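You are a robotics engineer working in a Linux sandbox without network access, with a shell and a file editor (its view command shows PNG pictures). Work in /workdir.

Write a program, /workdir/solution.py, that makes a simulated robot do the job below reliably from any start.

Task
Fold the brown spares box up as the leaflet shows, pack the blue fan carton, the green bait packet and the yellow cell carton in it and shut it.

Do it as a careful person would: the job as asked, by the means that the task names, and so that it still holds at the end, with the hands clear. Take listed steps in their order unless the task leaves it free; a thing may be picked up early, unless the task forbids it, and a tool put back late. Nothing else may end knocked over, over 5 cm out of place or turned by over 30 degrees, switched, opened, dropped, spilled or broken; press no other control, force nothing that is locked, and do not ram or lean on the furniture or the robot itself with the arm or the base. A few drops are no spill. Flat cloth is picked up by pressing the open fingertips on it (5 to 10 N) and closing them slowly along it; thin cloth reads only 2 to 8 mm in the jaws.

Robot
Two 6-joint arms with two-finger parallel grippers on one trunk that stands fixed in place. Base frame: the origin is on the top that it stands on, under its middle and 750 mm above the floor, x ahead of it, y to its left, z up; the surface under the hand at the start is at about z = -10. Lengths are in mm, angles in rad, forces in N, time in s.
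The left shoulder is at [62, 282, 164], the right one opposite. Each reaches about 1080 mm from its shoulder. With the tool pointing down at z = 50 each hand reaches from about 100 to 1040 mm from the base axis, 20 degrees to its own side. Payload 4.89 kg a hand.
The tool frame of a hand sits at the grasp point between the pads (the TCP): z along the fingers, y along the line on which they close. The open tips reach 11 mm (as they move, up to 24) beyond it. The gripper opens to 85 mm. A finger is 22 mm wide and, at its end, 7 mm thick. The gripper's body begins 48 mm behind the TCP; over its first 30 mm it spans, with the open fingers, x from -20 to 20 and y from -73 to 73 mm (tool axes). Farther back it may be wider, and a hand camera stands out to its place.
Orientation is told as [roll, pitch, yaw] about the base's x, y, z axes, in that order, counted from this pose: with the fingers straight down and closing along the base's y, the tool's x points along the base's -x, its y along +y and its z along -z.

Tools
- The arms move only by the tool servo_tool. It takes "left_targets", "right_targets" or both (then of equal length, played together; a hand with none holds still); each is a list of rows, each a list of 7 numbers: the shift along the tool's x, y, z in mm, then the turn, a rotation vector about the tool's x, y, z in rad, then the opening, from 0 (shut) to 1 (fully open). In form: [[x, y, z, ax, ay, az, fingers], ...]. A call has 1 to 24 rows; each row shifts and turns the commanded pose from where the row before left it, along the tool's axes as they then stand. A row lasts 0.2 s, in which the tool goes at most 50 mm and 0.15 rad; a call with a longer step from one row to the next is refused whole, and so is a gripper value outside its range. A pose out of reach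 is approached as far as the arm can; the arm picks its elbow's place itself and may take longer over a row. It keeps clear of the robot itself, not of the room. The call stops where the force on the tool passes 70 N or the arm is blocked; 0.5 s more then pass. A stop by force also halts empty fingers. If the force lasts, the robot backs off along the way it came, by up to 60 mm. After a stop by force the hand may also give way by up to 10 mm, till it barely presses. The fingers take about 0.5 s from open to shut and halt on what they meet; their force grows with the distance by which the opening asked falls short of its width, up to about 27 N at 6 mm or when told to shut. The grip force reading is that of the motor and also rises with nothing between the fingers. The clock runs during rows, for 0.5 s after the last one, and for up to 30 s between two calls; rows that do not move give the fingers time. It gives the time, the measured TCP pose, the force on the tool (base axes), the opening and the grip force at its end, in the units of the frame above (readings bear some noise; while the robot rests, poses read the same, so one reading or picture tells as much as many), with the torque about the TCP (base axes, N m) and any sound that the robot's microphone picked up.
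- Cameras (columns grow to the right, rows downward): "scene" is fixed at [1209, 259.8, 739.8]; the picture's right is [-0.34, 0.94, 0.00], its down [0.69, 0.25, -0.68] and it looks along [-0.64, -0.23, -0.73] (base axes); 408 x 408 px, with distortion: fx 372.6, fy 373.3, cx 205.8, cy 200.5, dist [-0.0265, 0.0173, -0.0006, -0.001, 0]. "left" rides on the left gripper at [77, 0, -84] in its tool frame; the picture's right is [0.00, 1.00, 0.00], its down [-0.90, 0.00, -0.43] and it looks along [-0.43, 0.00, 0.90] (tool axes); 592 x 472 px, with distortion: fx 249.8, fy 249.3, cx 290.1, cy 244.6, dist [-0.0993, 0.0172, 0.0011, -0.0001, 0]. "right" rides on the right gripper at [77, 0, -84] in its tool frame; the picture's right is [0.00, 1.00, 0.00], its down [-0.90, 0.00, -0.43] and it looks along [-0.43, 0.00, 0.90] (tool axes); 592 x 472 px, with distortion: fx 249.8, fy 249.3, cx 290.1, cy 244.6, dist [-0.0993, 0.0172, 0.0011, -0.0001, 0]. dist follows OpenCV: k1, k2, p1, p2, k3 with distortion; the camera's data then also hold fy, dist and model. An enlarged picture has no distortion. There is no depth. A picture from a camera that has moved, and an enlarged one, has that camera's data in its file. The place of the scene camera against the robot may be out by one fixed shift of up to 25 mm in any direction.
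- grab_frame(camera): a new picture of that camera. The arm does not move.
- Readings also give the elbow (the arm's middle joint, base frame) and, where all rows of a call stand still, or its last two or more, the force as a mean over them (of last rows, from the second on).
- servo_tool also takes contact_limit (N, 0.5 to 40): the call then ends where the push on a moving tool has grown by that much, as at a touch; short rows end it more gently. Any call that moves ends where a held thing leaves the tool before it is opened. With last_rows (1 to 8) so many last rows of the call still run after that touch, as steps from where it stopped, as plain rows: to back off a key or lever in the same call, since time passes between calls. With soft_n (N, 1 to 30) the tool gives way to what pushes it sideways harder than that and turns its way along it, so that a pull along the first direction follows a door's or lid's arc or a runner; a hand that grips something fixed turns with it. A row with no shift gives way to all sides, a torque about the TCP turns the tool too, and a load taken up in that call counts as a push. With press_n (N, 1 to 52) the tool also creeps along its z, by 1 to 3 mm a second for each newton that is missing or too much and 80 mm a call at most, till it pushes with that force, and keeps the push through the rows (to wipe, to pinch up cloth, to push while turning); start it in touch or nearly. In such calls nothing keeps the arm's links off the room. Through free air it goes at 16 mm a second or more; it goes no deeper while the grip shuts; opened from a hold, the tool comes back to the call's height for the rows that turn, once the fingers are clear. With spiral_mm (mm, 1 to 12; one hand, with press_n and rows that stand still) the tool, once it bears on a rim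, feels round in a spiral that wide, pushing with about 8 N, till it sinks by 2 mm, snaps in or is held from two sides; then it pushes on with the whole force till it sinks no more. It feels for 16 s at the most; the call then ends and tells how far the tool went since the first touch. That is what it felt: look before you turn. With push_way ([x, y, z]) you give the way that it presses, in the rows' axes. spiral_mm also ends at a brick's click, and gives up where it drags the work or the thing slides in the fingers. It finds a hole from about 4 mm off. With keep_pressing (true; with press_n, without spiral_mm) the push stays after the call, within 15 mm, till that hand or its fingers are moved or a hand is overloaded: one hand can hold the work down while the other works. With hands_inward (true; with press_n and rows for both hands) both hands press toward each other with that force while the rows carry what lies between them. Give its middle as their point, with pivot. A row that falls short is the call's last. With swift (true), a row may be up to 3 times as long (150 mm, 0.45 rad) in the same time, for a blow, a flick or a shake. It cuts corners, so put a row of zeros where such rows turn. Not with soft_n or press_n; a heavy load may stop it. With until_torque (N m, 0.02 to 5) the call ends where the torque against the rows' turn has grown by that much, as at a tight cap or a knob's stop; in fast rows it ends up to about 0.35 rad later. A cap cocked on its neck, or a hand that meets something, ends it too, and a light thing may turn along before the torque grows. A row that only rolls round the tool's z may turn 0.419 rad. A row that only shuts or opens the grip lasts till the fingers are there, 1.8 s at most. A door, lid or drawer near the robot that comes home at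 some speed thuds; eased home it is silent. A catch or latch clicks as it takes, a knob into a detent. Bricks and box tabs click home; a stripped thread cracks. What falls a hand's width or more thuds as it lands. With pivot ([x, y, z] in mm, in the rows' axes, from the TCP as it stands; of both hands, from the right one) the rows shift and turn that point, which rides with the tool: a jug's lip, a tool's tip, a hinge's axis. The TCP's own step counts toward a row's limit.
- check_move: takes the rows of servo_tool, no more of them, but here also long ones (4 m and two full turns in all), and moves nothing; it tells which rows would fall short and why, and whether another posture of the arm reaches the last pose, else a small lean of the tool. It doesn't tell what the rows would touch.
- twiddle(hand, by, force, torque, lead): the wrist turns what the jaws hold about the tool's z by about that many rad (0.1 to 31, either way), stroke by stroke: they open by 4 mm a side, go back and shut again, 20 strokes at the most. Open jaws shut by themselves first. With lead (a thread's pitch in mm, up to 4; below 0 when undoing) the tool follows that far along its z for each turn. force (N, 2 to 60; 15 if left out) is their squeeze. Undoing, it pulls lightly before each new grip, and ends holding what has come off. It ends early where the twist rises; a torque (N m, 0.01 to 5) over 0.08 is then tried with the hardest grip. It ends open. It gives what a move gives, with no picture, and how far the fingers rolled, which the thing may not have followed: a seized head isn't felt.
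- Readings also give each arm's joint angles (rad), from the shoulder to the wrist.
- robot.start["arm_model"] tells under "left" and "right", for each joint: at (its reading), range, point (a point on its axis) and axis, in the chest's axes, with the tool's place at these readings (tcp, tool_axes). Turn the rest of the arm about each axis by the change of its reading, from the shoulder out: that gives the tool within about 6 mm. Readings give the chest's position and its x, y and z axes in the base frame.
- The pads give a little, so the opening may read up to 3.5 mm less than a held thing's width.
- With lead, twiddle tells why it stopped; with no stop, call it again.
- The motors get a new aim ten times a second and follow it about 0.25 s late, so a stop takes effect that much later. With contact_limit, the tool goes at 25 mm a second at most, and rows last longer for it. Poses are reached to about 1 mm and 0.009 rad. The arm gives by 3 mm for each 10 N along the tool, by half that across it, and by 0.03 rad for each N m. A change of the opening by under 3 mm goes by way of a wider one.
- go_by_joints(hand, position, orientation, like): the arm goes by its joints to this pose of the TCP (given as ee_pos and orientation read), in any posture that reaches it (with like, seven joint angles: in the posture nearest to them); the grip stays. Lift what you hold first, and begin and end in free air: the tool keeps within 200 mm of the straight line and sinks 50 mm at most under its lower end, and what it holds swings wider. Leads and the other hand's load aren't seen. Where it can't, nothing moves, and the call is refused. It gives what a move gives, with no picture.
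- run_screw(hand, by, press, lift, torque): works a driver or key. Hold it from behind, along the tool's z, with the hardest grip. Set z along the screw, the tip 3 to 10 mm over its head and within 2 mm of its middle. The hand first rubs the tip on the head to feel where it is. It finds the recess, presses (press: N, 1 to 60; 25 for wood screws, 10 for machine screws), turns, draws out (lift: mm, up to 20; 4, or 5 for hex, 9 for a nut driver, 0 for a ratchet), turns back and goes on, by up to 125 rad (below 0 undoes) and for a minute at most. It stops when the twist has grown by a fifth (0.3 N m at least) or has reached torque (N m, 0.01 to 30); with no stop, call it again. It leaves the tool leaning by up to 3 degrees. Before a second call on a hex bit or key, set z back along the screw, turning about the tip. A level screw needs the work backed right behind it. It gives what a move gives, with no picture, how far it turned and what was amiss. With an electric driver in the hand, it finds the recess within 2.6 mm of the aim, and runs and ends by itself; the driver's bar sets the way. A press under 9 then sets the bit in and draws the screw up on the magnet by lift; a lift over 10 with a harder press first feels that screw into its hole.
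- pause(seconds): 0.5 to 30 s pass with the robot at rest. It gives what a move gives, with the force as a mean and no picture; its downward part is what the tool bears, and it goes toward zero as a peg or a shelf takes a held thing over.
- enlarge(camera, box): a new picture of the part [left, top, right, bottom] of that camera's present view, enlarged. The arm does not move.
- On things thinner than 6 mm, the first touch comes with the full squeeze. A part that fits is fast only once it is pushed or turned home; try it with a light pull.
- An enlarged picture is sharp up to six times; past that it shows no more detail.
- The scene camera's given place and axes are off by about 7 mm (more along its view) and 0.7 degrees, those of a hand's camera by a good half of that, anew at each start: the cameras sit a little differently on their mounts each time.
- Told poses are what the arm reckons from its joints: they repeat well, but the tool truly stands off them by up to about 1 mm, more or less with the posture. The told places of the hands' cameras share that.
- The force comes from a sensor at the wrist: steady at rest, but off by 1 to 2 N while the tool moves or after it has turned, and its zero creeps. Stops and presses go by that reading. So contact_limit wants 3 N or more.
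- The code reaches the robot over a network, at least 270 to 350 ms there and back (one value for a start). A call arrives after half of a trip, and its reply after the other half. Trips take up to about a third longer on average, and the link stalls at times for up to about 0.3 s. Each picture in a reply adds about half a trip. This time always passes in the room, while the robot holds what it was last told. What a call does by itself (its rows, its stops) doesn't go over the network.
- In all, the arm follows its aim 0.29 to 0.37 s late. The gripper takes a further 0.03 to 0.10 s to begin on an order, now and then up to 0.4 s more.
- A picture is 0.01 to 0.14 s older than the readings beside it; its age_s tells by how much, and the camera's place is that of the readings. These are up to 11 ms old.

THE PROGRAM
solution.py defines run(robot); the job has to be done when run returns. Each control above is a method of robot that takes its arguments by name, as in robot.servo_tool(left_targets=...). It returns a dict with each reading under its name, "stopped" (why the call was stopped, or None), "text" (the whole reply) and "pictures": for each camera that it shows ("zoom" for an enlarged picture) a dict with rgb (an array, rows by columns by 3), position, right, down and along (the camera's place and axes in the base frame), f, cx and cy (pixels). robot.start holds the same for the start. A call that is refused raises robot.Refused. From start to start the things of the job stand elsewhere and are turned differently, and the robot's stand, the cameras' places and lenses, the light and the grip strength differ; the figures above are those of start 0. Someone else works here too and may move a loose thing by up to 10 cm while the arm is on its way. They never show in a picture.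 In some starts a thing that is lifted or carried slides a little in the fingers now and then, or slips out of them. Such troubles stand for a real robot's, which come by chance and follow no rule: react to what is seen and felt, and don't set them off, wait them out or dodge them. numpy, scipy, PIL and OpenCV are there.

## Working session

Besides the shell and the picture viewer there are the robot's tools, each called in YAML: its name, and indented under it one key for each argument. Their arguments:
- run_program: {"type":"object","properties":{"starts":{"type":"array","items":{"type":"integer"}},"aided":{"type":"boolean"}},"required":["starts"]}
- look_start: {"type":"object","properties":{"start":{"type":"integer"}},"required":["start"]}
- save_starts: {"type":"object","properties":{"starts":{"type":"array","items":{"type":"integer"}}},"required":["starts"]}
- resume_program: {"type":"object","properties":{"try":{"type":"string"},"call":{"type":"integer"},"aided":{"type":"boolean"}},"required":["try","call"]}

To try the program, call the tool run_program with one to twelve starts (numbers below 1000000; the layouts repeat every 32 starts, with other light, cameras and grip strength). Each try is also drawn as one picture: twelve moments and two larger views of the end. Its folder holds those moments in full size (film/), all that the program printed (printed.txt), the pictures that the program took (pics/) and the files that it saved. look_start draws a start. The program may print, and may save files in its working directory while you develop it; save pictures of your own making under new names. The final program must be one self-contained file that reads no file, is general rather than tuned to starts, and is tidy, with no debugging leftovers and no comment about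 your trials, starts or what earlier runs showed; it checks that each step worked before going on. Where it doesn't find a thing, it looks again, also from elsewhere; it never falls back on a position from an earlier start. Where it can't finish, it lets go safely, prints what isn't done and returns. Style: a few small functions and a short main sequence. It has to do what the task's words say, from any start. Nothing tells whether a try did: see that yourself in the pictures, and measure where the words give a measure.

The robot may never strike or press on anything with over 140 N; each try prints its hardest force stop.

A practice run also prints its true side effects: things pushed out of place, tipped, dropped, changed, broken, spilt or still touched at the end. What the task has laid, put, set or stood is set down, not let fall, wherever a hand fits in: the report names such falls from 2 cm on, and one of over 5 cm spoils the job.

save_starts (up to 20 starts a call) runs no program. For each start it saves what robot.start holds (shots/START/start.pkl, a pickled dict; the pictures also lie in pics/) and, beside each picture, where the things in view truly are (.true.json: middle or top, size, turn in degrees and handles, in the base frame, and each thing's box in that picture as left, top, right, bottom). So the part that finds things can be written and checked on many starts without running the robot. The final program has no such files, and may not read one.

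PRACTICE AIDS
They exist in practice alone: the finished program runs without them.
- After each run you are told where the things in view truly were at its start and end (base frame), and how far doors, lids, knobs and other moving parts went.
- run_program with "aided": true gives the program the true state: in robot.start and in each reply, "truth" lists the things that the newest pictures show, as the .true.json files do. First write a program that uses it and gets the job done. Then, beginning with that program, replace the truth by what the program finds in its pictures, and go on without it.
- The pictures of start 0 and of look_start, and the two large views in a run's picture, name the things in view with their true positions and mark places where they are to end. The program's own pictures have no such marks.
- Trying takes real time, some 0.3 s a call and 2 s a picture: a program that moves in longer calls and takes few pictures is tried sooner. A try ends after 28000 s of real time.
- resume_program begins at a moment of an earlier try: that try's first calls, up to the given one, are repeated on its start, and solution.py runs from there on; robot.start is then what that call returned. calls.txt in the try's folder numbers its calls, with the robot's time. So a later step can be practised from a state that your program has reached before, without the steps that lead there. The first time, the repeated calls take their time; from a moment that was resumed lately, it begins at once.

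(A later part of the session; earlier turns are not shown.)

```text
truly, parts that move: brown spares box right lid wing turns from 90 (shut) to 0 (open) degrees: 0 at the start, 0 to 163.3 on the way, 96.7 at the end; brown spares box right back ear turns from 90 (shut) to 0 (open) degrees: 0 at the start, -44.2 to 157.8 on the way, 89.4 at the end; brown spares box right side turns from 90 (shut) to 0 (open) degrees: -0 at the start, -0 to 150.6 on the way, 89.6 at the end; brown spares box right front ear turns from 90 (shut) to 0 (open) degrees: -0 at the start, -44.3 to 135.1 on the way, 89.6 at the end; brown spares box inner wall turns from 90 (shut) to 0 (open) degrees: 0 at the start, 0 to 109.2 on the way, 93.6 at the end; brown spares box lid turns from 90 (shut) to 0 (open) degrees: -0 at the start, -0.5 to 92.4 on the way, 92.4 at the end; brown spares box wall top turns from 90 (shut) to 0 (open) degrees: -0 at the start, -0 to 98.6 on the way, 85.5 at the end; brown spares box back wall turns from 90 (shut) to 0 (open) degrees: -0 at the start, -0.4 to 90.6 on the way, 87.2 at the end
The box is folded, packed and shut.

start 115: the program ran to its end; ended at 1041 s after 334 calls; force stops 0; side effects: none; picture: runs/072_start115/film.png
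truly, at the start (base frame, mm): brown spares box middle [726.0, -6.0, -8.0], turned -102.0 degrees; blue fan carton middle [398.0, -107.0, 11.0], turned 12.0 degrees; brown spares box inside top [728.0, -6.0, -7.0], turned -102.0 degrees; green bait packet middle [376.0, -25.0, 11.0], turned 15.0 degrees; yellow cell carton middle [354.0, 57.0, 12.0], turned 18.0 degrees; box leaflet middle [690.0, -352.0, 123.0], turned -160.0 degrees; brown spares box right front ear middle [619.0, -89.0, -8.0], turned to -0.0 degrees (shut 90.0, open 0.0); brown spares box left front ear middle [663.0, 114.0, -8.0], turned to -0.0 degrees (shut 90.0, open 0.0); brown spares box right side middle [704.0, -108.0, -8.0], turned to -0.0 degrees (shut 90.0, open 0.0); brown spares box inner wall middle [593.0, 23.0, -8.0], turned to 0.0 degrees (shut 90.0, open 0.0); brown spares box left side middle [748.0, 96.0, -8.0], turned to -0.0 degrees (shut 90.0, open 0.0); brown spares box wall top middle [618.0, 17.0, -8.0], turned to -0.0 degrees (shut 90.0, open 0.0); brown spares box right back ear middle [786.0, -125.0, -8.0], turned to 0.0 degrees (shut 90.0, open 0.0); brown spares box front wall middle [643.0, 12.0, -8.0], turned to -0.0 degrees (shut 90.0, open 0.0); narrow parts board middle [376.0, -25.0, -4.0], turned 15.0 degrees; brown spares box left back ear middle [830.0, 78.0, -8.0], turned to 0.0 degrees (shut 90.0, open 0.0)
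truly, at the end (base frame, mm): brown spares box middle [729.0, 124.0, -8.0], turned -19.0 degrees; blue fan carton middle [692.0, 123.0, 2.0], turned -109.0 degrees; brown spares box inside top [730.0, 125.0, -7.0], turned -19.0 degrees; green bait packet middle [767.0, 145.0, 2.0], turned -109.0 degrees; yellow cell carton middle [757.0, 97.0, 3.0], turned -109.0 degrees; brown spares box back wall middle [750.0, 183.0, 14.0], turned to 87.2 degrees (shut 90.0, open 0.0); brown spares box lid middle [732.0, 130.0, 37.0], turned to 92.4 degrees (shut 90.0, open 0.0); brown spares box left back ear middle [696.0, 197.0, 14.0], turned to 89.4 degrees (shut 90.0, open 0.0); brown spares box right back ear middle [802.0, 160.0, 14.0], turned to 89.4 degrees (shut 90.0, open 0.0); brown spares box left lid wing middle [660.0, 153.0, 21.0], turned to 97.0 degrees (shut 90.0, open 0.0); brown spares box right lid wing middle [802.0, 103.0, 21.0], turned to 96.5 degrees (shut 90.0, open 0.0); brown spares box left side middle [652.0, 151.0, 14.0], turned to 89.7 degrees (shut 90.0, open 0.0); brown spares box right side middle [806.0, 97.0, 14.0], turned to 89.7 degrees (shut 90.0, open 0.0); brown spares box wall top middle [710.0, 68.0, 37.0], turned to 86.2 degrees (shut 90.0, open 0.0); brown spares box lid flap middle [713.0, 76.0, 19.0], turned to 85.7 degrees (shut 90.0, open 0.0); brown spares box inner wall middle [711.0, 72.0, 15.0], turned to 94.2 degrees (shut 90.0, open 0.0)
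truly, parts that move: brown spares box right front ear turns from 90 (shut) to 0 (open) degrees: -0 at the start, -39.3 to 136.1 on the way, 89.6 at the end; brown spares box left front ear turns from 90 (shut) to 0 (open) degrees: -0 at the start, -44.5 to 137.9 on the way, 89.6 at the end; brown spares box right side turns from 90 (shut) to 0 (open) degrees: -0 at the start, -0 to 149.3 on the way, 89.7 at the end; brown spares box inner wall turns from 90 (shut) to 0 (open) degrees: 0 at the start, -1.5 to 109 on the way, 94.2 at the end; brown spares box left side turns from 90 (shut) to 0 (open) degrees: -0 at the start, -0 to 150.5 on the way, 89.7 at the end; brown spares box wall top turns from 90 (shut) to 0 (open) degrees: -0 at the start, -0 to 98 on the way, 86.2 at the end; brown spares box right back ear turns from 90 (shut) to 0 (open) degrees: 0 at the start, -39.2 to 156.2 on the way, 89.4 at the end; brown spares box front wall turns from 90 (shut) to 0 (open) degrees: -0 at the start, -0.1 to 90.5 on the way, 89.4 at the end
The box is folded, packed and shut.

start 116: the program ran to its end; ended at 1014 s after 324 calls; force stops 0; side effects: none; picture: runs/072_start116/film.png
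truly, at the start (base frame, mm): brown spares box middle [850.0, 47.0, -8.0], turned 134.0 degrees; blue fan carton middle [441.0, 65.0, 11.0], turned 111.0 degrees; brown spares box inside top [849.0, 46.0, -7.0], turned 134.0 degrees; green bait packet middle [363.0, 30.0, 11.0], turned 115.0 degrees; yellow cell carton middle [286.0, -5.0, 12.0], turned 118.0 degrees; box leaflet middle [688.0, -312.0, 123.0], turned 175.0 degrees; brown spares box lid flap middle [678.0, -117.0, -8.0], turned to 0.0 degrees (shut 90.0, open 0.0); brown spares box right side middle [778.0, 122.0, -8.0], turned to -0.0 degrees (shut 90.0, open 0.0); brown spares box right front ear middle [840.0, 182.0, -8.0], turned to -0.0 degrees (shut 90.0, open 0.0); brown spares box right back ear middle [718.0, 64.0, -8.0], turned to 0.0 degrees (shut 90.0, open 0.0); brown spares box lid middle [732.0, -66.0, -8.0], turned to -0.0 degrees (shut 90.0, open 0.0); brown spares box left lid wing middle [795.0, -135.0, -8.0], turned to 0.0 degrees (shut 90.0, open 0.0); brown spares box right lid wing middle [665.0, 0.0, -8.0], turned to 0.0 degrees (shut 90.0, open 0.0); brown spares box back wall middle [789.0, -11.0, -8.0], turned to -0.0 degrees (shut 90.0, open 0.0); brown spares box front wall middle [911.0, 106.0, -8.0], turned to -0.0 degrees (shut 90.0, open 0.0); brown spares box wall top middle [929.0, 124.0, -8.0], turned to -0.0 degrees (shut 90.0, open 0.0)
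truly, at the end (base frame, mm): brown spares box middle [730.0, 126.0, -8.0], turned -20.0 degrees; blue fan carton middle [693.0, 121.0, 2.0], turned -20.0 degrees; brown spares box inside top [730.0, 127.0, -7.0], turned -20.0 degrees; green bait packet middle [765.0, 142.0, 2.0], turned 70.0 degrees; yellow cell carton middle [756.0, 93.0, 3.0], turned 69.0 degrees; brown spares box back wall middle [751.0, 185.0, 14.0], turned to 87.2 degrees (shut 90.0, open 0.0); brown spares box lid middle [732.0, 132.0, 37.0], turned to 92.4 degrees (shut 90.0, open 0.0); brown spares box left back ear middle [697.0, 200.0, 14.0], turned to 89.4 degrees (shut 90.0, open 0.0); brown spares box right back ear middle [803.0, 161.0, 14.0], turned to 89.4 degrees (shut 90.0, open 0.0); brown spares box left lid wing middle [661.0, 155.0, 21.0], turned to 98.2 degrees (shut 90.0, open 0.0); brown spares box right lid wing middle [802.0, 104.0, 21.0], turned to 97.1 degrees (shut 90.0, open 0.0); brown spares box left side middle [653.0, 154.0, 14.0], turned to 90.0 degrees (shut 90.0, open 0.0); brown spares box right side middle [806.0, 98.0, 14.0], turned to 90.0 degrees (shut 90.0, open 0.0); brown spares box wall top middle [710.0, 71.0, 37.0], turned to 85.8 degrees (shut 90.0, open 0.0); brown spares box lid flap middle [713.0, 78.0, 19.0], turned to 86.9 degrees (shut 90.0, open 0.0); brown spares box inner wall middle [711.0, 74.0, 15.0], turned to 93.5 degrees (shut 90.0, open 0.0)
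truly, parts that move: brown spares box lid flap turns from 90 (shut) to 0 (open) degrees: 0 at the start, 0 to 105.8 on the way, 86.9 at the end; brown spares box right side turns from 90 (shut) to 0 (open) degrees: -0 at the start, -0 to 153.9 on the way, 90 at the end; brown spares box right front ear turns from 90 (shut) to 0 (open) degrees: -0 at the start, -56.7 to 135.4 on the way, 89.6 at the end; brown spares box right back ear turns from 90 (shut) to 0 (open) degrees: 0 at the start, -56.7 to 157.4 on the way, 89.4 at the end; brown spares box lid turns from 90 (shut) to 0 (open) degrees: -0 at the start, -0.6 to 92.4 on the way, 92.4 at the end; brown spares box left lid wing turns from 90 (shut) to 0 (open) degrees: 0 at the start, 0 to 166 on the way, 98.2 at the end; brown spares box right lid wing turns from 90 (shut) to 0 (open) degrees: 0 at the start, 0 to 164.1 on the way, 97.1 at the end; brown spares box back wall turns from 90 (shut) to 0 (open) degrees: -0 at the start, -0.2 to 90.6 on the way, 87.2 at the end
The box is folded, packed and shut.

start 117: the program ran to its end; ended at 1035 s after 334 calls; force stops 0; side effects: none; picture: runs/072_start117/film.png
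truly, at the start (base frame, mm): brown spares box middle [775.0, 29.0, -8.0], turned -122.0 degrees; blue fan carton middle [555.0, 61.0, 11.0], turned 88.0 degrees; brown spares box inside top [776.0, 28.0, -7.0], turned -122.0 degrees; green bait packet middle [470.0, 59.0, 11.0], turned 92.0 degrees; yellow cell carton middle [385.0, 56.0, 12.0], turned 95.0 degrees; box leaflet middle [654.0, -268.0, 123.0], turned 179.0 degrees; brown spares box right front ear middle [646.0, -14.0, -8.0], turned to -0.0 degrees (shut 90.0, open 0.0); brown spares box right side middle [720.0, -60.0, -8.0], turned to -0.0 degrees (shut 90.0, open 0.0); narrow parts board middle [470.0, 59.0, -4.0], turned 92.0 degrees; brown spares box inner wall middle [659.0, 100.0, -8.0], turned to 0.0 degrees (shut 90.0, open 0.0); brown spares box right back ear middle [791.0, -104.0, -8.0], turned to 0.0 degrees (shut 90.0, open 0.0); brown spares box left front ear middle [755.0, 163.0, -8.0], turned to -0.0 degrees (shut 90.0, open 0.0); brown spares box wall top middle [681.0, 87.0, -8.0], turned to -0.0 degrees (shut 90.0, open 0.0); brown spares box front wall middle [703.0, 73.0, -8.0], turned to -0.0 degrees (shut 90.0, open 0.0); brown spares box right lid wing middle [866.0, -138.0, -8.0], turned to 0.0 degrees (shut 90.0, open 0.0); brown spares box back wall middle [846.0, -15.0, -8.0], turned to -0.0 degrees (shut 90.0, open 0.0)
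truly, at the end (base frame, mm): brown spares box middle [730.0, 126.0, -8.0], turned -20.0 degrees; blue fan carton middle [691.0, 123.0, 2.0], turned 70.0 degrees; brown spares box inside top [730.0, 128.0, -7.0], turned -20.0 degrees; green bait packet middle [763.0, 144.0, 2.0], turned 71.0 degrees; yellow cell carton middle [755.0, 95.0, 3.0], turned 70.0 degrees; brown spares box back wall middle [751.0, 185.0, 14.0], turned to 87.2 degrees (shut 90.0, open 0.0); brown spares box lid middle [732.0, 133.0, 37.0], turned to 92.3 degrees (shut 90.0, open 0.0); brown spares box left back ear middle [696.0, 200.0, 14.0], turned to 89.4 degrees (shut 90.0, open 0.0); brown spares box right back ear middle [802.0, 162.0, 14.0], turned to 89.4 degrees (shut 90.0, open 0.0); narrow parts board middle [470.0, 59.0, -4.0], turned 92.0 degrees; brown spares box left lid wing middle [660.0, 155.0, 21.0], turned to 96.6 degrees (shut 90.0, open 0.0); brown spares box right lid wing middle [802.0, 105.0, 21.0], turned to 96.7 degrees (shut 90.0, open 0.0); brown spares box left side middle [653.0, 154.0, 14.0], turned to 89.7 degrees (shut 90.0, open 0.0); brown spares box right side middle [806.0, 98.0, 14.0], turned to 89.7 degrees (shut 90.0, open 0.0); brown spares box wall top middle [710.0, 71.0, 37.0], turned to 85.2 degrees (shut 90.0, open 0.0); brown spares box lid flap middle [713.0, 79.0, 19.0], turned to 86.9 degrees (shut 90.0, open 0.0)
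truly, parts that move: brown spares box right front ear turns from 90 (shut) to 0 (open) degrees: -0 at the start, -34.8 to 133.5 on the way, 89.6 at the end; brown spares box right side turns from 90 (shut) to 0 (open) degrees: -0 at the start, -0 to 148.2 on the way, 89.7 at the end; brown spares box inner wall turns from 90 (shut) to 0 (open) degrees: 0 at the start, -1.5 to 108.8 on the way, 94.1 at the end; brown spares box right back ear turns from 90 (shut) to 0 (open) degrees: 0 at the start, -34.7 to 155.5 on the way, 89.4 at the end; brown spares box left front ear turns from 90 (shut) to 0 (open) degrees: -0 at the start, -33.3 to 135.9 on the way, 89.6 at the end; brown spares box wall top turns from 90 (shut) to 0 (open) degrees: -0 at the start, -0 to 98.6 on the way, 85.2 at the end; brown spares box front wall turns from 90 (shut) to 0 (open) degrees: -0 at the start, -0.1 to 90.6 on the way, 89.4 at the end; brown spares box right lid wing turns from 90 (shut) to 0 (open) degrees: 0 at the start, 0 to 163.5 on the way, 96.7 at the end
The box is folded, packed and shut.

start 118: the program ran to its end; ended at 1008 s after 325 calls; force stops 0; side effects: none; picture: runs/072_start118/film.png
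truly, at the start (base frame, mm): brown spares box middle [738.0, 60.0, -8.0], turned -76.0 degrees; blue fan carton middle [457.0, -56.0, 11.0], turned 8.0 degrees; brown spares box inside top [739.0, 61.0, -7.0], turned -76.0 degrees; green bait packet middle [439.0, 27.0, 11.0], turned 12.0 degrees; yellow cell carton middle [422.0, 111.0, 12.0], turned 15.0 degrees; brown spares box right front ear middle [679.0, -62.0, -8.0], turned to -0.0 degrees (shut 90.0, open 0.0); brown spares box left side middle [712.0, 161.0, -8.0], turned to -0.0 degrees (shut 90.0, open 0.0); brown spares box left front ear middle [628.0, 140.0, -8.0], turned to -0.0 degrees (shut 90.0, open 0.0); brown spares box left back ear middle [793.0, 182.0, -8.0], turned to 0.0 degrees (shut 90.0, open 0.0); narrow parts board middle [439.0, 27.0, -4.0], turned 12.0 degrees; box leaflet middle [817.0, -343.0, 123.0], turned 178.0 degrees; brown spares box inner wall middle [606.0, 27.0, -8.0], turned to 0.0 degrees (shut 90.0, open 0.0); brown spares box wall top middle [631.0, 33.0, -8.0], turned to -0.0 degrees (shut 90.0, open 0.0); brown spares box front wall middle [656.0, 40.0, -8.0], turned to -0.0 degrees (shut 90.0, open 0.0); brown spares box left lid wing middle [875.0, 192.0, -8.0], turned to 0.0 degrees (shut 90.0, open 0.0); brown spares box right side middle [763.0, -41.0, -8.0], turned to -0.0 degrees (shut 90.0, open 0.0)
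truly, at the end (base frame, mm): brown spares box middle [728.0, 125.0, -8.0], turned -20.0 degrees; blue fan carton middle [692.0, 122.0, 2.0], turned -20.0 degrees; brown spares box inside top [729.0, 127.0, -7.0], turned -20.0 degrees; green bait packet middle [764.0, 142.0, 2.0], turned -110.0 degrees; yellow cell carton middle [756.0, 94.0, 3.0], turned -110.0 degrees; brown spares box back wall middle [750.0, 184.0, 14.0], turned to 87.2 degrees (shut 90.0, open 0.0); brown spares box lid middle [731.0, 132.0, 37.0], turned to 92.4 degrees (shut 90.0, open 0.0); brown spares box left back ear middle [696.0, 199.0, 14.0], turned to 89.4 degrees (shut 90.0, open 0.0); brown spares box right back ear middle [801.0, 161.0, 14.0], turned to 89.4 degrees (shut 90.0, open 0.0); brown spares box left lid wing middle [660.0, 155.0, 21.0], turned to 97.7 degrees (shut 90.0, open 0.0); brown spares box right lid wing middle [800.0, 104.0, 21.0], turned to 96.9 degrees (shut 90.0, open 0.0); narrow parts board middle [439.0, 27.0, -4.0], turned 12.0 degrees; brown spares box left side middle [652.0, 153.0, 14.0], turned to 89.8 degrees (shut 90.0, open 0.0); brown spares box right side middle [805.0, 97.0, 14.0], turned to 89.7 degrees (shut 90.0, open 0.0); brown spares box wall top middle [708.0, 70.0, 37.0], turned to 85.8 degrees (shut 90.0, open 0.0); brown spares box lid flap middle [711.0, 78.0, 19.0], turned to 86.9 degrees (shut 90.0, open 0.0)
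truly, parts that move: brown spares box right front ear turns from 90 (shut) to 0 (open) degrees: -0 at the start, -44.9 to 137.9 on the way, 89.6 at the end; brown spares box left side turns from 90 (shut) to 0 (open) degrees: -0 at the start, -0 to 152.2 on the way, 89.8 at the end; brown spares box left front ear turns from 90 (shut) to 0 (open) degrees: -0 at the start, -50.6 to 137.3 on the way, 89.6 at the end; brown spares box left back ear turns from 90 (shut) to 0 (open) degrees: 0 at the start, -50.5 to 156.4 on the way, 89.4 at the end; brown spares box inner wall turns from 90 (shut) to 0 (open) degrees: 0 at the start, -1.5 to 109 on the way, 93.4 at the end; brown spares box wall top turns from 90 (shut) to 0 (open) degrees: -0 at the start, -0 to 98.5 on the way, 85.8 at the end; brown spares box front wall turns from 90 (shut) to 0 (open) degrees: -0 at the start, -0.1 to 90.5 on the way, 89.4 at the end; brown spares box left lid wing turns from 90 (shut) to 0 (open) degrees: 0 at the start, 0 to 165.2 on the way, 97.7 at the end
The box is folded, packed and shut.

start 119: the simulator could not run this start; take another

start 120: the program ran to its end; ended at 1045 s after 334 calls; force stops 0; side effects: none; picture: runs/072_start120/film.png
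truly, at the start (base frame, mm): brown spares box middle [690.0, -40.0, -8.0], turned 113.0 degrees; blue fan carton middle [407.0, 68.0, 11.0], turned 149.0 degrees; brown spares box inside top [688.0, -40.0, -7.0], turned 113.0 degrees; green bait packet middle [367.0, -8.0, 11.0], turned 152.0 degrees; yellow cell carton middle [327.0, -83.0, 12.0], turned 155.0 degrees; brown spares box right back ear middle [573.0, 24.0, -8.0], turned to 0.0 degrees (shut 90.0, open 0.0); brown spares box right side middle [650.0, 56.0, -8.0], turned to -0.0 degrees (shut 90.0, open 0.0); brown spares box right lid wing middle [501.0, -17.0, -8.0], turned to 0.0 degrees (shut 90.0, open 0.0); brown spares box right front ear middle [730.0, 90.0, -8.0], turned to -0.0 degrees (shut 90.0, open 0.0); box leaflet middle [787.0, -330.0, 123.0], turned -175.0 degrees; brown spares box left lid wing middle [573.0, -190.0, -8.0], turned to 0.0 degrees (shut 90.0, open 0.0); narrow parts board middle [367.0, -8.0, -4.0], turned 152.0 degrees; brown spares box left back ear middle [653.0, -168.0, -8.0], turned to 0.0 degrees (shut 90.0, open 0.0); brown spares box back wall middle [612.0, -72.0, -8.0], turned to -0.0 degrees (shut 90.0, open 0.0); brown spares box lid flap middle [471.0, -131.0, -8.0], turned to 0.0 degrees (shut 90.0, open 0.0); brown spares box lid middle [539.0, -103.0, -8.0], turned to -0.0 degrees (shut 90.0, open 0.0)
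truly, at the end (base frame, mm): brown spares box middle [730.0, 126.0, -8.0], turned -20.0 degrees; blue fan carton middle [694.0, 122.0, 2.0], turned 160.0 degrees; brown spares box inside top [730.0, 128.0, -7.0], turned -20.0 degrees; green bait packet middle [765.0, 142.0, 2.0], turned 69.0 degrees; yellow cell carton middle [758.0, 96.0, 3.0], turned 70.0 degrees; brown spares box back wall middle [751.0, 185.0, 14.0], turned to 87.2 degrees (shut 90.0, open 0.0); brown spares box lid middle [732.0, 133.0, 37.0], turned to 92.3 degrees (shut 90.0, open 0.0); brown spares box left back ear middle [697.0, 200.0, 14.0], turned to 89.4 degrees (shut 90.0, open 0.0); brown spares box right back ear middle [803.0, 162.0, 14.0], turned to 89.4 degrees (shut 90.0, open 0.0); brown spares box left lid wing middle [661.0, 156.0, 21.0], turned to 97.2 degrees (shut 90.0, open 0.0); brown spares box right lid wing middle [802.0, 105.0, 21.0], turned to 97.3 degrees (shut 90.0, open 0.0); brown spares box left side middle [653.0, 154.0, 14.0], turned to 90.0 degrees (shut 90.0, open 0.0); brown spares box right side middle [806.0, 98.0, 14.0], turned to 89.9 degrees (shut 90.0, open 0.0); brown spares box wall top middle [710.0, 71.0, 37.0], turned to 85.4 degrees (shut 90.0, open 0.0); brown spares box lid flap middle [713.0, 79.0, 19.0], turned to 87.0 degrees (shut 90.0, open 0.0); brown spares box inner wall middle [711.0, 75.0, 15.0], turned to 93.8 degrees (shut 90.0, open 0.0)
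truly, parts that move: brown spares box right back ear turns from 90 (shut) to 0 (open) degrees: 0 at the start, -45.6 to 158.2 on the way, 89.4 at the end; brown spares box right side turns from 90 (shut) to 0 (open) degrees: -0 at the start, -0 to 150.8 on the way, 89.9 at the end; brown spares box right lid wing turns from 90 (shut) to 0 (open) degrees: 0 at the start, 0 to 164.4 on the way, 97.3 at the end; brown spares box right front ear turns from 90 (shut) to 0 (open) degrees: -0 at the start, -45.7 to 136.4 on the way, 89.6 at the end; brown spares box left lid wing turns from 90 (shut) to 0 (open) degrees: 0 at the start, 0 to 164.2 on the way, 97.2 at the end; brown spares box left back ear turns from 90 (shut) to 0 (open) degrees: 0 at the start, -53.1 to 157.6 on the way, 89.4 at the end; brown spares box back wall turns from 90 (shut) to 0 (open) degrees: -0 at the start, -0.2 to 90.6 on the way, 87.2 at the end; brown spares box lid flap turns from 90 (shut) to 0 (open) degrees: 0 at the start, 0 to 105.7 on the way, 87 at the end
The box is folded, packed and shut.

start 121: the program ran to its end; ended at 1016 s after 326 calls; force stops 0; side effects: none; picture: runs/072_start121/film.png
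truly, at the start (base frame, mm): brown spares box middle [703.0, 31.0, -8.0], turned -90.0 degrees; blue fan carton middle [313.0, -34.0, 11.0], turned -82.0 degrees; brown spares box inside top [704.0, 31.0, -7.0], turned -90.0 degrees; green bait packet middle [397.0, -18.0, 11.0], turned -79.0 degrees; yellow cell carton middle [480.0, -2.0, 12.0], turned -76.0 degrees; brown spares box left front ear middle [616.0, 135.0, -8.0], turned to -0.0 degrees (shut 90.0, open 0.0); brown spares box left side middle [703.0, 135.0, -8.0], turned to -0.0 degrees (shut 90.0, open 0.0); brown spares box wall top middle [592.0, 31.0, -8.0], turned to -0.0 degrees (shut 90.0, open 0.0); brown spares box front wall middle [618.0, 31.0, -8.0], turned to -0.0 degrees (shut 90.0, open 0.0); brown spares box right front ear middle [615.0, -73.0, -8.0], turned to -0.0 degrees (shut 90.0, open 0.0); brown spares box inner wall middle [567.0, 31.0, -8.0], turned to 0.0 degrees (shut 90.0, open 0.0); brown spares box left back ear middle [787.0, 135.0, -8.0], turned to 0.0 degrees (shut 90.0, open 0.0); narrow parts board middle [397.0, -18.0, -4.0], turned -79.0 degrees; brown spares box right side middle [702.0, -73.0, -8.0], turned to -0.0 degrees (shut 90.0, open 0.0); brown spares box back wall middle [787.0, 31.0, -8.0], turned to -0.0 degrees (shut 90.0, open 0.0); brown spares box left lid wing middle [869.0, 124.0, -8.0], turned to 0.0 degrees (shut 90.0, open 0.0)
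truly, at the end (base frame, mm): brown spares box middle [732.0, 123.0, -8.0], turned -20.0 degrees; blue fan carton middle [694.0, 123.0, 2.0], turned 160.0 degrees; brown spares box inside top [733.0, 125.0, -7.0], turned -20.0 degrees; green bait packet middle [768.0, 141.0, 2.0], turned -110.0 degrees; yellow cell carton middle [761.0, 93.0, 3.0], turned -110.0 degrees; brown spares box back wall middle [754.0, 182.0, 14.0], turned to 87.2 degrees (shut 90.0, open 0.0); brown spares box lid middle [735.0, 130.0, 37.0], turned to 92.3 degrees (shut 90.0, open 0.0); brown spares box right back ear middle [805.0, 159.0, 14.0], turned to 89.3 degrees (shut 90.0, open 0.0); brown spares box left back ear middle [699.0, 197.0, 14.0], turned to 89.4 degrees (shut 90.0, open 0.0); brown spares box right lid wing middle [804.0, 101.0, 21.0], turned to 96.5 degrees (shut 90.0, open 0.0); brown spares box left lid wing middle [663.0, 153.0, 21.0], turned to 96.9 degrees (shut 90.0, open 0.0); brown spares box right side middle [809.0, 95.0, 14.0], turned to 89.5 degrees (shut 90.0, open 0.0); brown spares box left side middle [655.0, 151.0, 14.0], turned to 89.8 degrees (shut 90.0, open 0.0); brown spares box wall top middle [712.0, 68.0, 37.0], turned to 84.6 degrees (shut 90.0, open 0.0); brown spares box lid flap middle [715.0, 76.0, 19.0], turned to 86.8 degrees (shut 90.0, open 0.0); brown spares box inner wall middle [713.0, 71.0, 15.0], turned to 94.8 degrees (shut 90.0, open 0.0)
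truly, parts that move: brown spares box left front ear turns from 90 (shut) to 0 (open) degrees: -0 at the start, -48.8 to 136.8 on the way, 89.6 at the end; brown spares box left side turns from 90 (shut) to 0 (open) degrees: -0 at the start, -0 to 151.7 on the way, 89.8 at the end; brown spares box wall top turns from 90 (shut) to 0 (open) degrees: -0 at the start, -0 to 98.6 on the way, 84.6 at the end; brown spares box front wall turns from 90 (shut) to 0 (open) degrees: -0 at the start, -0.1 to 90.6 on the way, 89.4 at the end; brown spares box right front ear turns from 90 (shut) to 0 (open) degrees: -0 at the start, -38.8 to 136.2 on the way, 89.6 at the end; brown spares box inner wall turns from 90 (shut) to 0 (open) degrees: 0 at the start, -1.5 to 109.6 on the way, 94.8 at the end; brown spares box left back ear turns from 90 (shut) to 0 (open) degrees: 0 at the start, -48.7 to 154.6 on the way, 89.4 at the end; brown spares box right side turns from 90 (shut) to 0 (open) degrees: -0 at the start, -0 to 149.2 on the way, 89.5 at the end
The box is folded, packed and shut.

start 122: the program ran to its end; ended at 1027 s after 336 calls; force stops 0; side effects: none; picture: runs/072_start122/film.png
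truly, at the start (base frame, mm): brown spares box middle [728.0, 6.0, -8.0], turned 117.0 degrees; blue fan carton middle [267.0, 10.0, 11.0], turned -107.0 degrees; brown spares box inside top [727.0, 6.0, -7.0], turned 117.0 degrees; green bait packet middle [349.0, -10.0, 11.0], turned -104.0 degrees; yellow cell carton middle [432.0, -31.0, 12.0], turned -100.0 degrees; brown spares box right back ear middle [607.0, 61.0, -8.0], turned to 0.0 degrees (shut 90.0, open 0.0); brown spares box right side middle [681.0, 99.0, -8.0], turned to -0.0 degrees (shut 90.0, open 0.0); box leaflet middle [669.0, -350.0, 123.0], turned 165.0 degrees; brown spares box right lid wing middle [538.0, 15.0, -8.0], turned to 0.0 degrees (shut 90.0, open 0.0); brown spares box right front ear middle [759.0, 138.0, -8.0], turned to -0.0 degrees (shut 90.0, open 0.0); brown spares box lid flap middle [516.0, -101.0, -8.0], turned to 0.0 degrees (shut 90.0, open 0.0); brown spares box left lid wing middle [623.0, -152.0, -8.0], turned to 0.0 degrees (shut 90.0, open 0.0); brown spares box back wall middle [653.0, -32.0, -8.0], turned to 0.0 degrees (shut 90.0, open 0.0); brown spares box lid middle [583.0, -67.0, -8.0], turned to -0.0 degrees (shut 90.0, open 0.0); brown spares box left back ear middle [701.0, -124.0, -8.0], turned to 0.0 degrees (shut 90.0, open 0.0); brown spares box front wall middle [803.0, 45.0, -8.0], turned to -0.0 degrees (shut 90.0, open 0.0)
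truly, at the end (base frame, mm): brown spares box middle [730.0, 123.0, -8.0], turned -21.0 degrees; blue fan carton middle [692.0, 122.0, 2.0], turned 160.0 degrees; brown spares box inside top [731.0, 125.0, -7.0], turned -21.0 degrees; green bait packet middle [764.0, 143.0, 2.0], turned -110.0 degrees; yellow cell carton middle [758.0, 92.0, 3.0], turned -110.0 degrees; brown spares box back wall middle [752.0, 182.0, 14.0], turned to 87.2 degrees (shut 90.0, open 0.0); brown spares box lid middle [732.0, 130.0, 37.0], turned to 92.4 degrees (shut 90.0, open 0.0); brown spares box left back ear middle [698.0, 198.0, 14.0], turned to 89.4 degrees (shut 90.0, open 0.0); brown spares box right back ear middle [803.0, 158.0, 14.0], turned to 89.4 degrees (shut 90.0, open 0.0); brown spares box left lid wing middle [661.0, 154.0, 21.0], turned to 97.2 degrees (shut 90.0, open 0.0); brown spares box right lid wing middle [802.0, 101.0, 21.0], turned to 95.9 degrees (shut 90.0, open 0.0); brown spares box left side middle [654.0, 152.0, 14.0], turned to 89.9 degrees (shut 90.0, open 0.0); brown spares box right side middle [806.0, 95.0, 14.0], turned to 89.9 degrees (shut 90.0, open 0.0); brown spares box wall top middle [709.0, 68.0, 37.0], turned to 86.3 degrees (shut 90.0, open 0.0); brown spares box lid flap middle [712.0, 76.0, 19.0], turned to 86.5 degrees (shut 90.0, open 0.0); brown spares box inner wall middle [711.0, 72.0, 15.0], turned to 93.3 degrees (shut 90.0, open 0.0)
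truly, parts that move: brown spares box right back ear turns from 90 (shut) to 0 (open) degrees: 0 at the start, -45.3 to 156 on the way, 89.4 at the end; brown spares box right side turns from 90 (shut) to 0 (open) degrees: -0 at the start, -0 to 150.8 on the way, 89.9 at the end; brown spares box right lid wing turns from 90 (shut) to 0 (open) degrees: 0 at the start, 0 to 162.5 on the way, 95.9 at the end; brown spares box right front ear turns from 90 (shut) to 0 (open) degrees: -0 at the start, -45.4 to 136.2 on the way, 89.6 at the end; brown spares box lid flap turns from 90 (shut) to 0 (open) degrees: 0 at the start, 0 to 109.7 on the way, 86.5 at the end; brown spares box left lid wing turns from 90 (shut) to 0 (open) degrees: 0 at the start, 0 to 164.2 on the way, 97.2 at the end; brown spares box back wall turns from 90 (shut) to 0 (open) degrees: 0 at the start, -0.3 to 90.6 on the way, 87.2 at the end; brown spares box lid turns from 90 (shut) to 0 (open) degrees: -0 at the start, -0.6 to 92.5 on the way, 92.4 at the end
The box is folded, packed and shut.

start 123: the program ran to its end; ended at 984 s after 325 calls; force stops 0; side effects: none; picture: runs/072_start123/film.png
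truly, at the start (base frame, mm): brown spares box middle [765.0, 71.0, -8.0], turned -118.0 degrees; blue fan carton middle [482.0, 20.0, 11.0], turned 179.0 degrees; brown spares box inside top [767.0, 70.0, -7.0], turned -118.0 degrees; green bait packet middle [486.0, -65.0, 11.0], turned -177.0 degrees; yellow cell carton middle [490.0, -150.0, 12.0], turned -174.0 degrees; brown spares box inner wall middle [645.0, 134.0, -8.0], turned to 0.0 degrees (shut 90.0, open 0.0); brown spares box wall top middle [668.0, 122.0, -8.0], turned to -0.0 degrees (shut 90.0, open 0.0); brown spares box left front ear middle [737.0, 204.0, -8.0], turned to -0.0 degrees (shut 90.0, open 0.0); brown spares box front wall middle [690.0, 110.0, -8.0], turned to -0.0 degrees (shut 90.0, open 0.0); brown spares box right front ear middle [640.0, 19.0, -8.0], turned to -0.0 degrees (shut 90.0, open 0.0); narrow parts board middle [486.0, -65.0, -4.0], turned -177.0 degrees; brown spares box left side middle [814.0, 163.0, -8.0], turned to -0.0 degrees (shut 90.0, open 0.0); box leaflet middle [812.0, -303.0, 123.0], turned -172.0 degrees; brown spares box right side middle [717.0, -21.0, -8.0], turned to -0.0 degrees (shut 90.0, open 0.0); brown spares box left back ear middle [887.0, 124.0, -8.0], turned to 0.0 degrees (shut 90.0, open 0.0); brown spares box back wall middle [840.0, 32.0, -8.0], turned to -0.0 degrees (shut 90.0, open 0.0)
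truly, at the end (base frame, mm): brown spares box middle [731.0, 125.0, -8.0], turned -20.0 degrees; blue fan carton middle [695.0, 122.0, 2.0], turned 161.0 degrees; brown spares box inside top [732.0, 126.0, -7.0], turned -20.0 degrees; green bait packet middle [767.0, 140.0, 2.0], turned 70.0 degrees; yellow cell carton middle [759.0, 93.0, 3.0], turned 71.0 degrees; brown spares box back wall middle [752.0, 184.0, 14.0], turned to 87.2 degrees (shut 90.0, open 0.0); brown spares box lid middle [733.0, 131.0, 37.0], turned to 92.4 degrees (shut 90.0, open 0.0); brown spares box left back ear middle [698.0, 199.0, 14.0], turned to 89.4 degrees (shut 90.0, open 0.0); brown spares box right back ear middle [804.0, 161.0, 14.0], turned to 89.3 degrees (shut 90.0, open 0.0); brown spares box left lid wing middle [662.0, 154.0, 21.0], turned to 97.2 degrees (shut 90.0, open 0.0); brown spares box right lid wing middle [803.0, 104.0, 21.0], turned to 96.2 degrees (shut 90.0, open 0.0); brown spares box left side middle [654.0, 152.0, 14.0], turned to 89.6 degrees (shut 90.0, open 0.0); brown spares box right side middle [808.0, 97.0, 14.0], turned to 89.5 degrees (shut 90.0, open 0.0); brown spares box wall top middle [711.0, 70.0, 37.0], turned to 86.1 degrees (shut 90.0, open 0.0); brown spares box lid flap middle [714.0, 77.0, 19.0], turned to 87.0 degrees (shut 90.0, open 0.0); narrow parts board middle [486.0, -65.0, -4.0], turned -177.0 degrees
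truly, parts that move: brown spares box inner wall turns from 90 (shut) to 0 (open) degrees: 0 at the start, -1.4 to 108.9 on the way, 93.1 at the end; brown spares box wall top turns from 90 (shut) to 0 (open) degrees: -0 at the start, -0 to 98.2 on the way, 86.1 at the end; brown spares box left front ear turns from 90 (shut) to 0 (open) degrees: -0 at the start, -39.5 to 136 on the way, 89.6 at the end; brown spares box front wall turns from 90 (shut) to 0 (open) degrees: -0 at the start, -0.1 to 90.8 on the way, 89.4 at the end; brown spares box right front ear turns from 90 (shut) to 0 (open) degrees: -0 at the start, -32.5 to 135 on the way, 89.6 at the end; brown spares box left side turns from 90 (shut) to 0 (open) degrees: -0 at the start, -0 to 149.3 on the way, 89.6 at the end; brown spares box right side turns from 90 (shut) to 0 (open) degrees: -0 at the start, -0 to 147.7 on the way, 89.5 at the end; brown spares box left back ear turns from 90 (shut) to 0 (open) degrees: 0 at the start, -39.5 to 156.1 on the way, 89.4 at the end
The box is folded, packed and shut.
```

```bash
cd /workdir; ls runs | grep 072; ls -la runs/072_start119 2>&1 | head; cat t17.py; python t17.py 072; cat t18.py
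```

```text
072_start112
072_start113
072_start114
072_start115
072_start116
072_start117
072_start118
072_start120
072_start121
072_start122
072_start123
ls: cannot access 'runs/072_start119': No such file or directory
"""per run: hand + camera height of each picture, to see repeats"""
import sys,glob,json,os
for d in sorted(g for a in sys.argv[1:] for g in glob.glob(f'runs/{a}*')):
    s=''
    for f in sorted(glob.glob(d+'/pics/*.png')):
        n=os.path.basename(f)
        if n.startswith('000'): continue
        j=f[:-4]+'.json'
        z=json.load(open(j)).get('position',[0,0,999])[2] if os.path.exists(j) else 999
        s+=('.' if z<175 else 'L') if 'left' in n else 'R'
    print(d[5:],len(s),s)
072_start112 46 LLLLLLLRRRLLLLLLLLRRRRLLLRLLLLLLLLLL.L..L..LRR
072_start113 46 LLLLLLLRRRLLLLLLLLRRRRLLLRLLLLLLLLL..L..LL.LRR
072_start114 47 LLLLLLLLRRRLLLLLLLLRRRRLLLRLLLLLLLLL..L..LL.LRR
072_start115 47 LLLLLLLLRRRLLLLLLLLRRRRLLLRLLLLLLLLLL.L..L..LRR
072_start116 46 LLLLLLLRRRLLLLLLLLRRRRLLLRLLLLLLLLL..L..LL.LRR
072_start117 47 LLLLLLLLRRRLLLLLLLLRRRRLLLRLLLLLLLLL..L..L..LRR
072_start118 46 LLLLLLLRRRLLLLLLLLRRRRLLLRLLLLLLLLL..L..L..LRR
072_start120 48 LLLLLLLLRRRLLLLLLLLRRRRLLLRLLLLLLLLL..L..LL..LRR
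072_start121 46 LLLLLLLRRRLLLLLLLLRRRRLLLRLLLLLLLLLL.L..L..LRR
072_start122 48 LLLLLLLLRRRLLLLLLLLRRRRLLLRLLLLLLLLLL..L..L..LRR
072_start123 46 LLLLLLLRRRLLLLLLLLRRRRLLLRLLLLLLLLL..L..LL.LRR
import sys,glob,cv2,numpy as np,os
ims=[]
for run in sys.argv[1:]:
    for f in sorted(glob.glob(f'runs/{run}/pics/*.png'))[-16:-2]:
        im=cv2.resize(cv2.imread(f),(200,160),interpolation=cv2.INTER_AREA); cv2.putText(im,run[-3:]+':'+os.path.basename(f)[:3],(2,14),0,.5,(0,255,255)); ims.append(im)
cv2.imwrite('/tmp/a.png',np.vstack([np.hstack(ims[i:i+7]) for i in range(0,len(ims),7)]))
```

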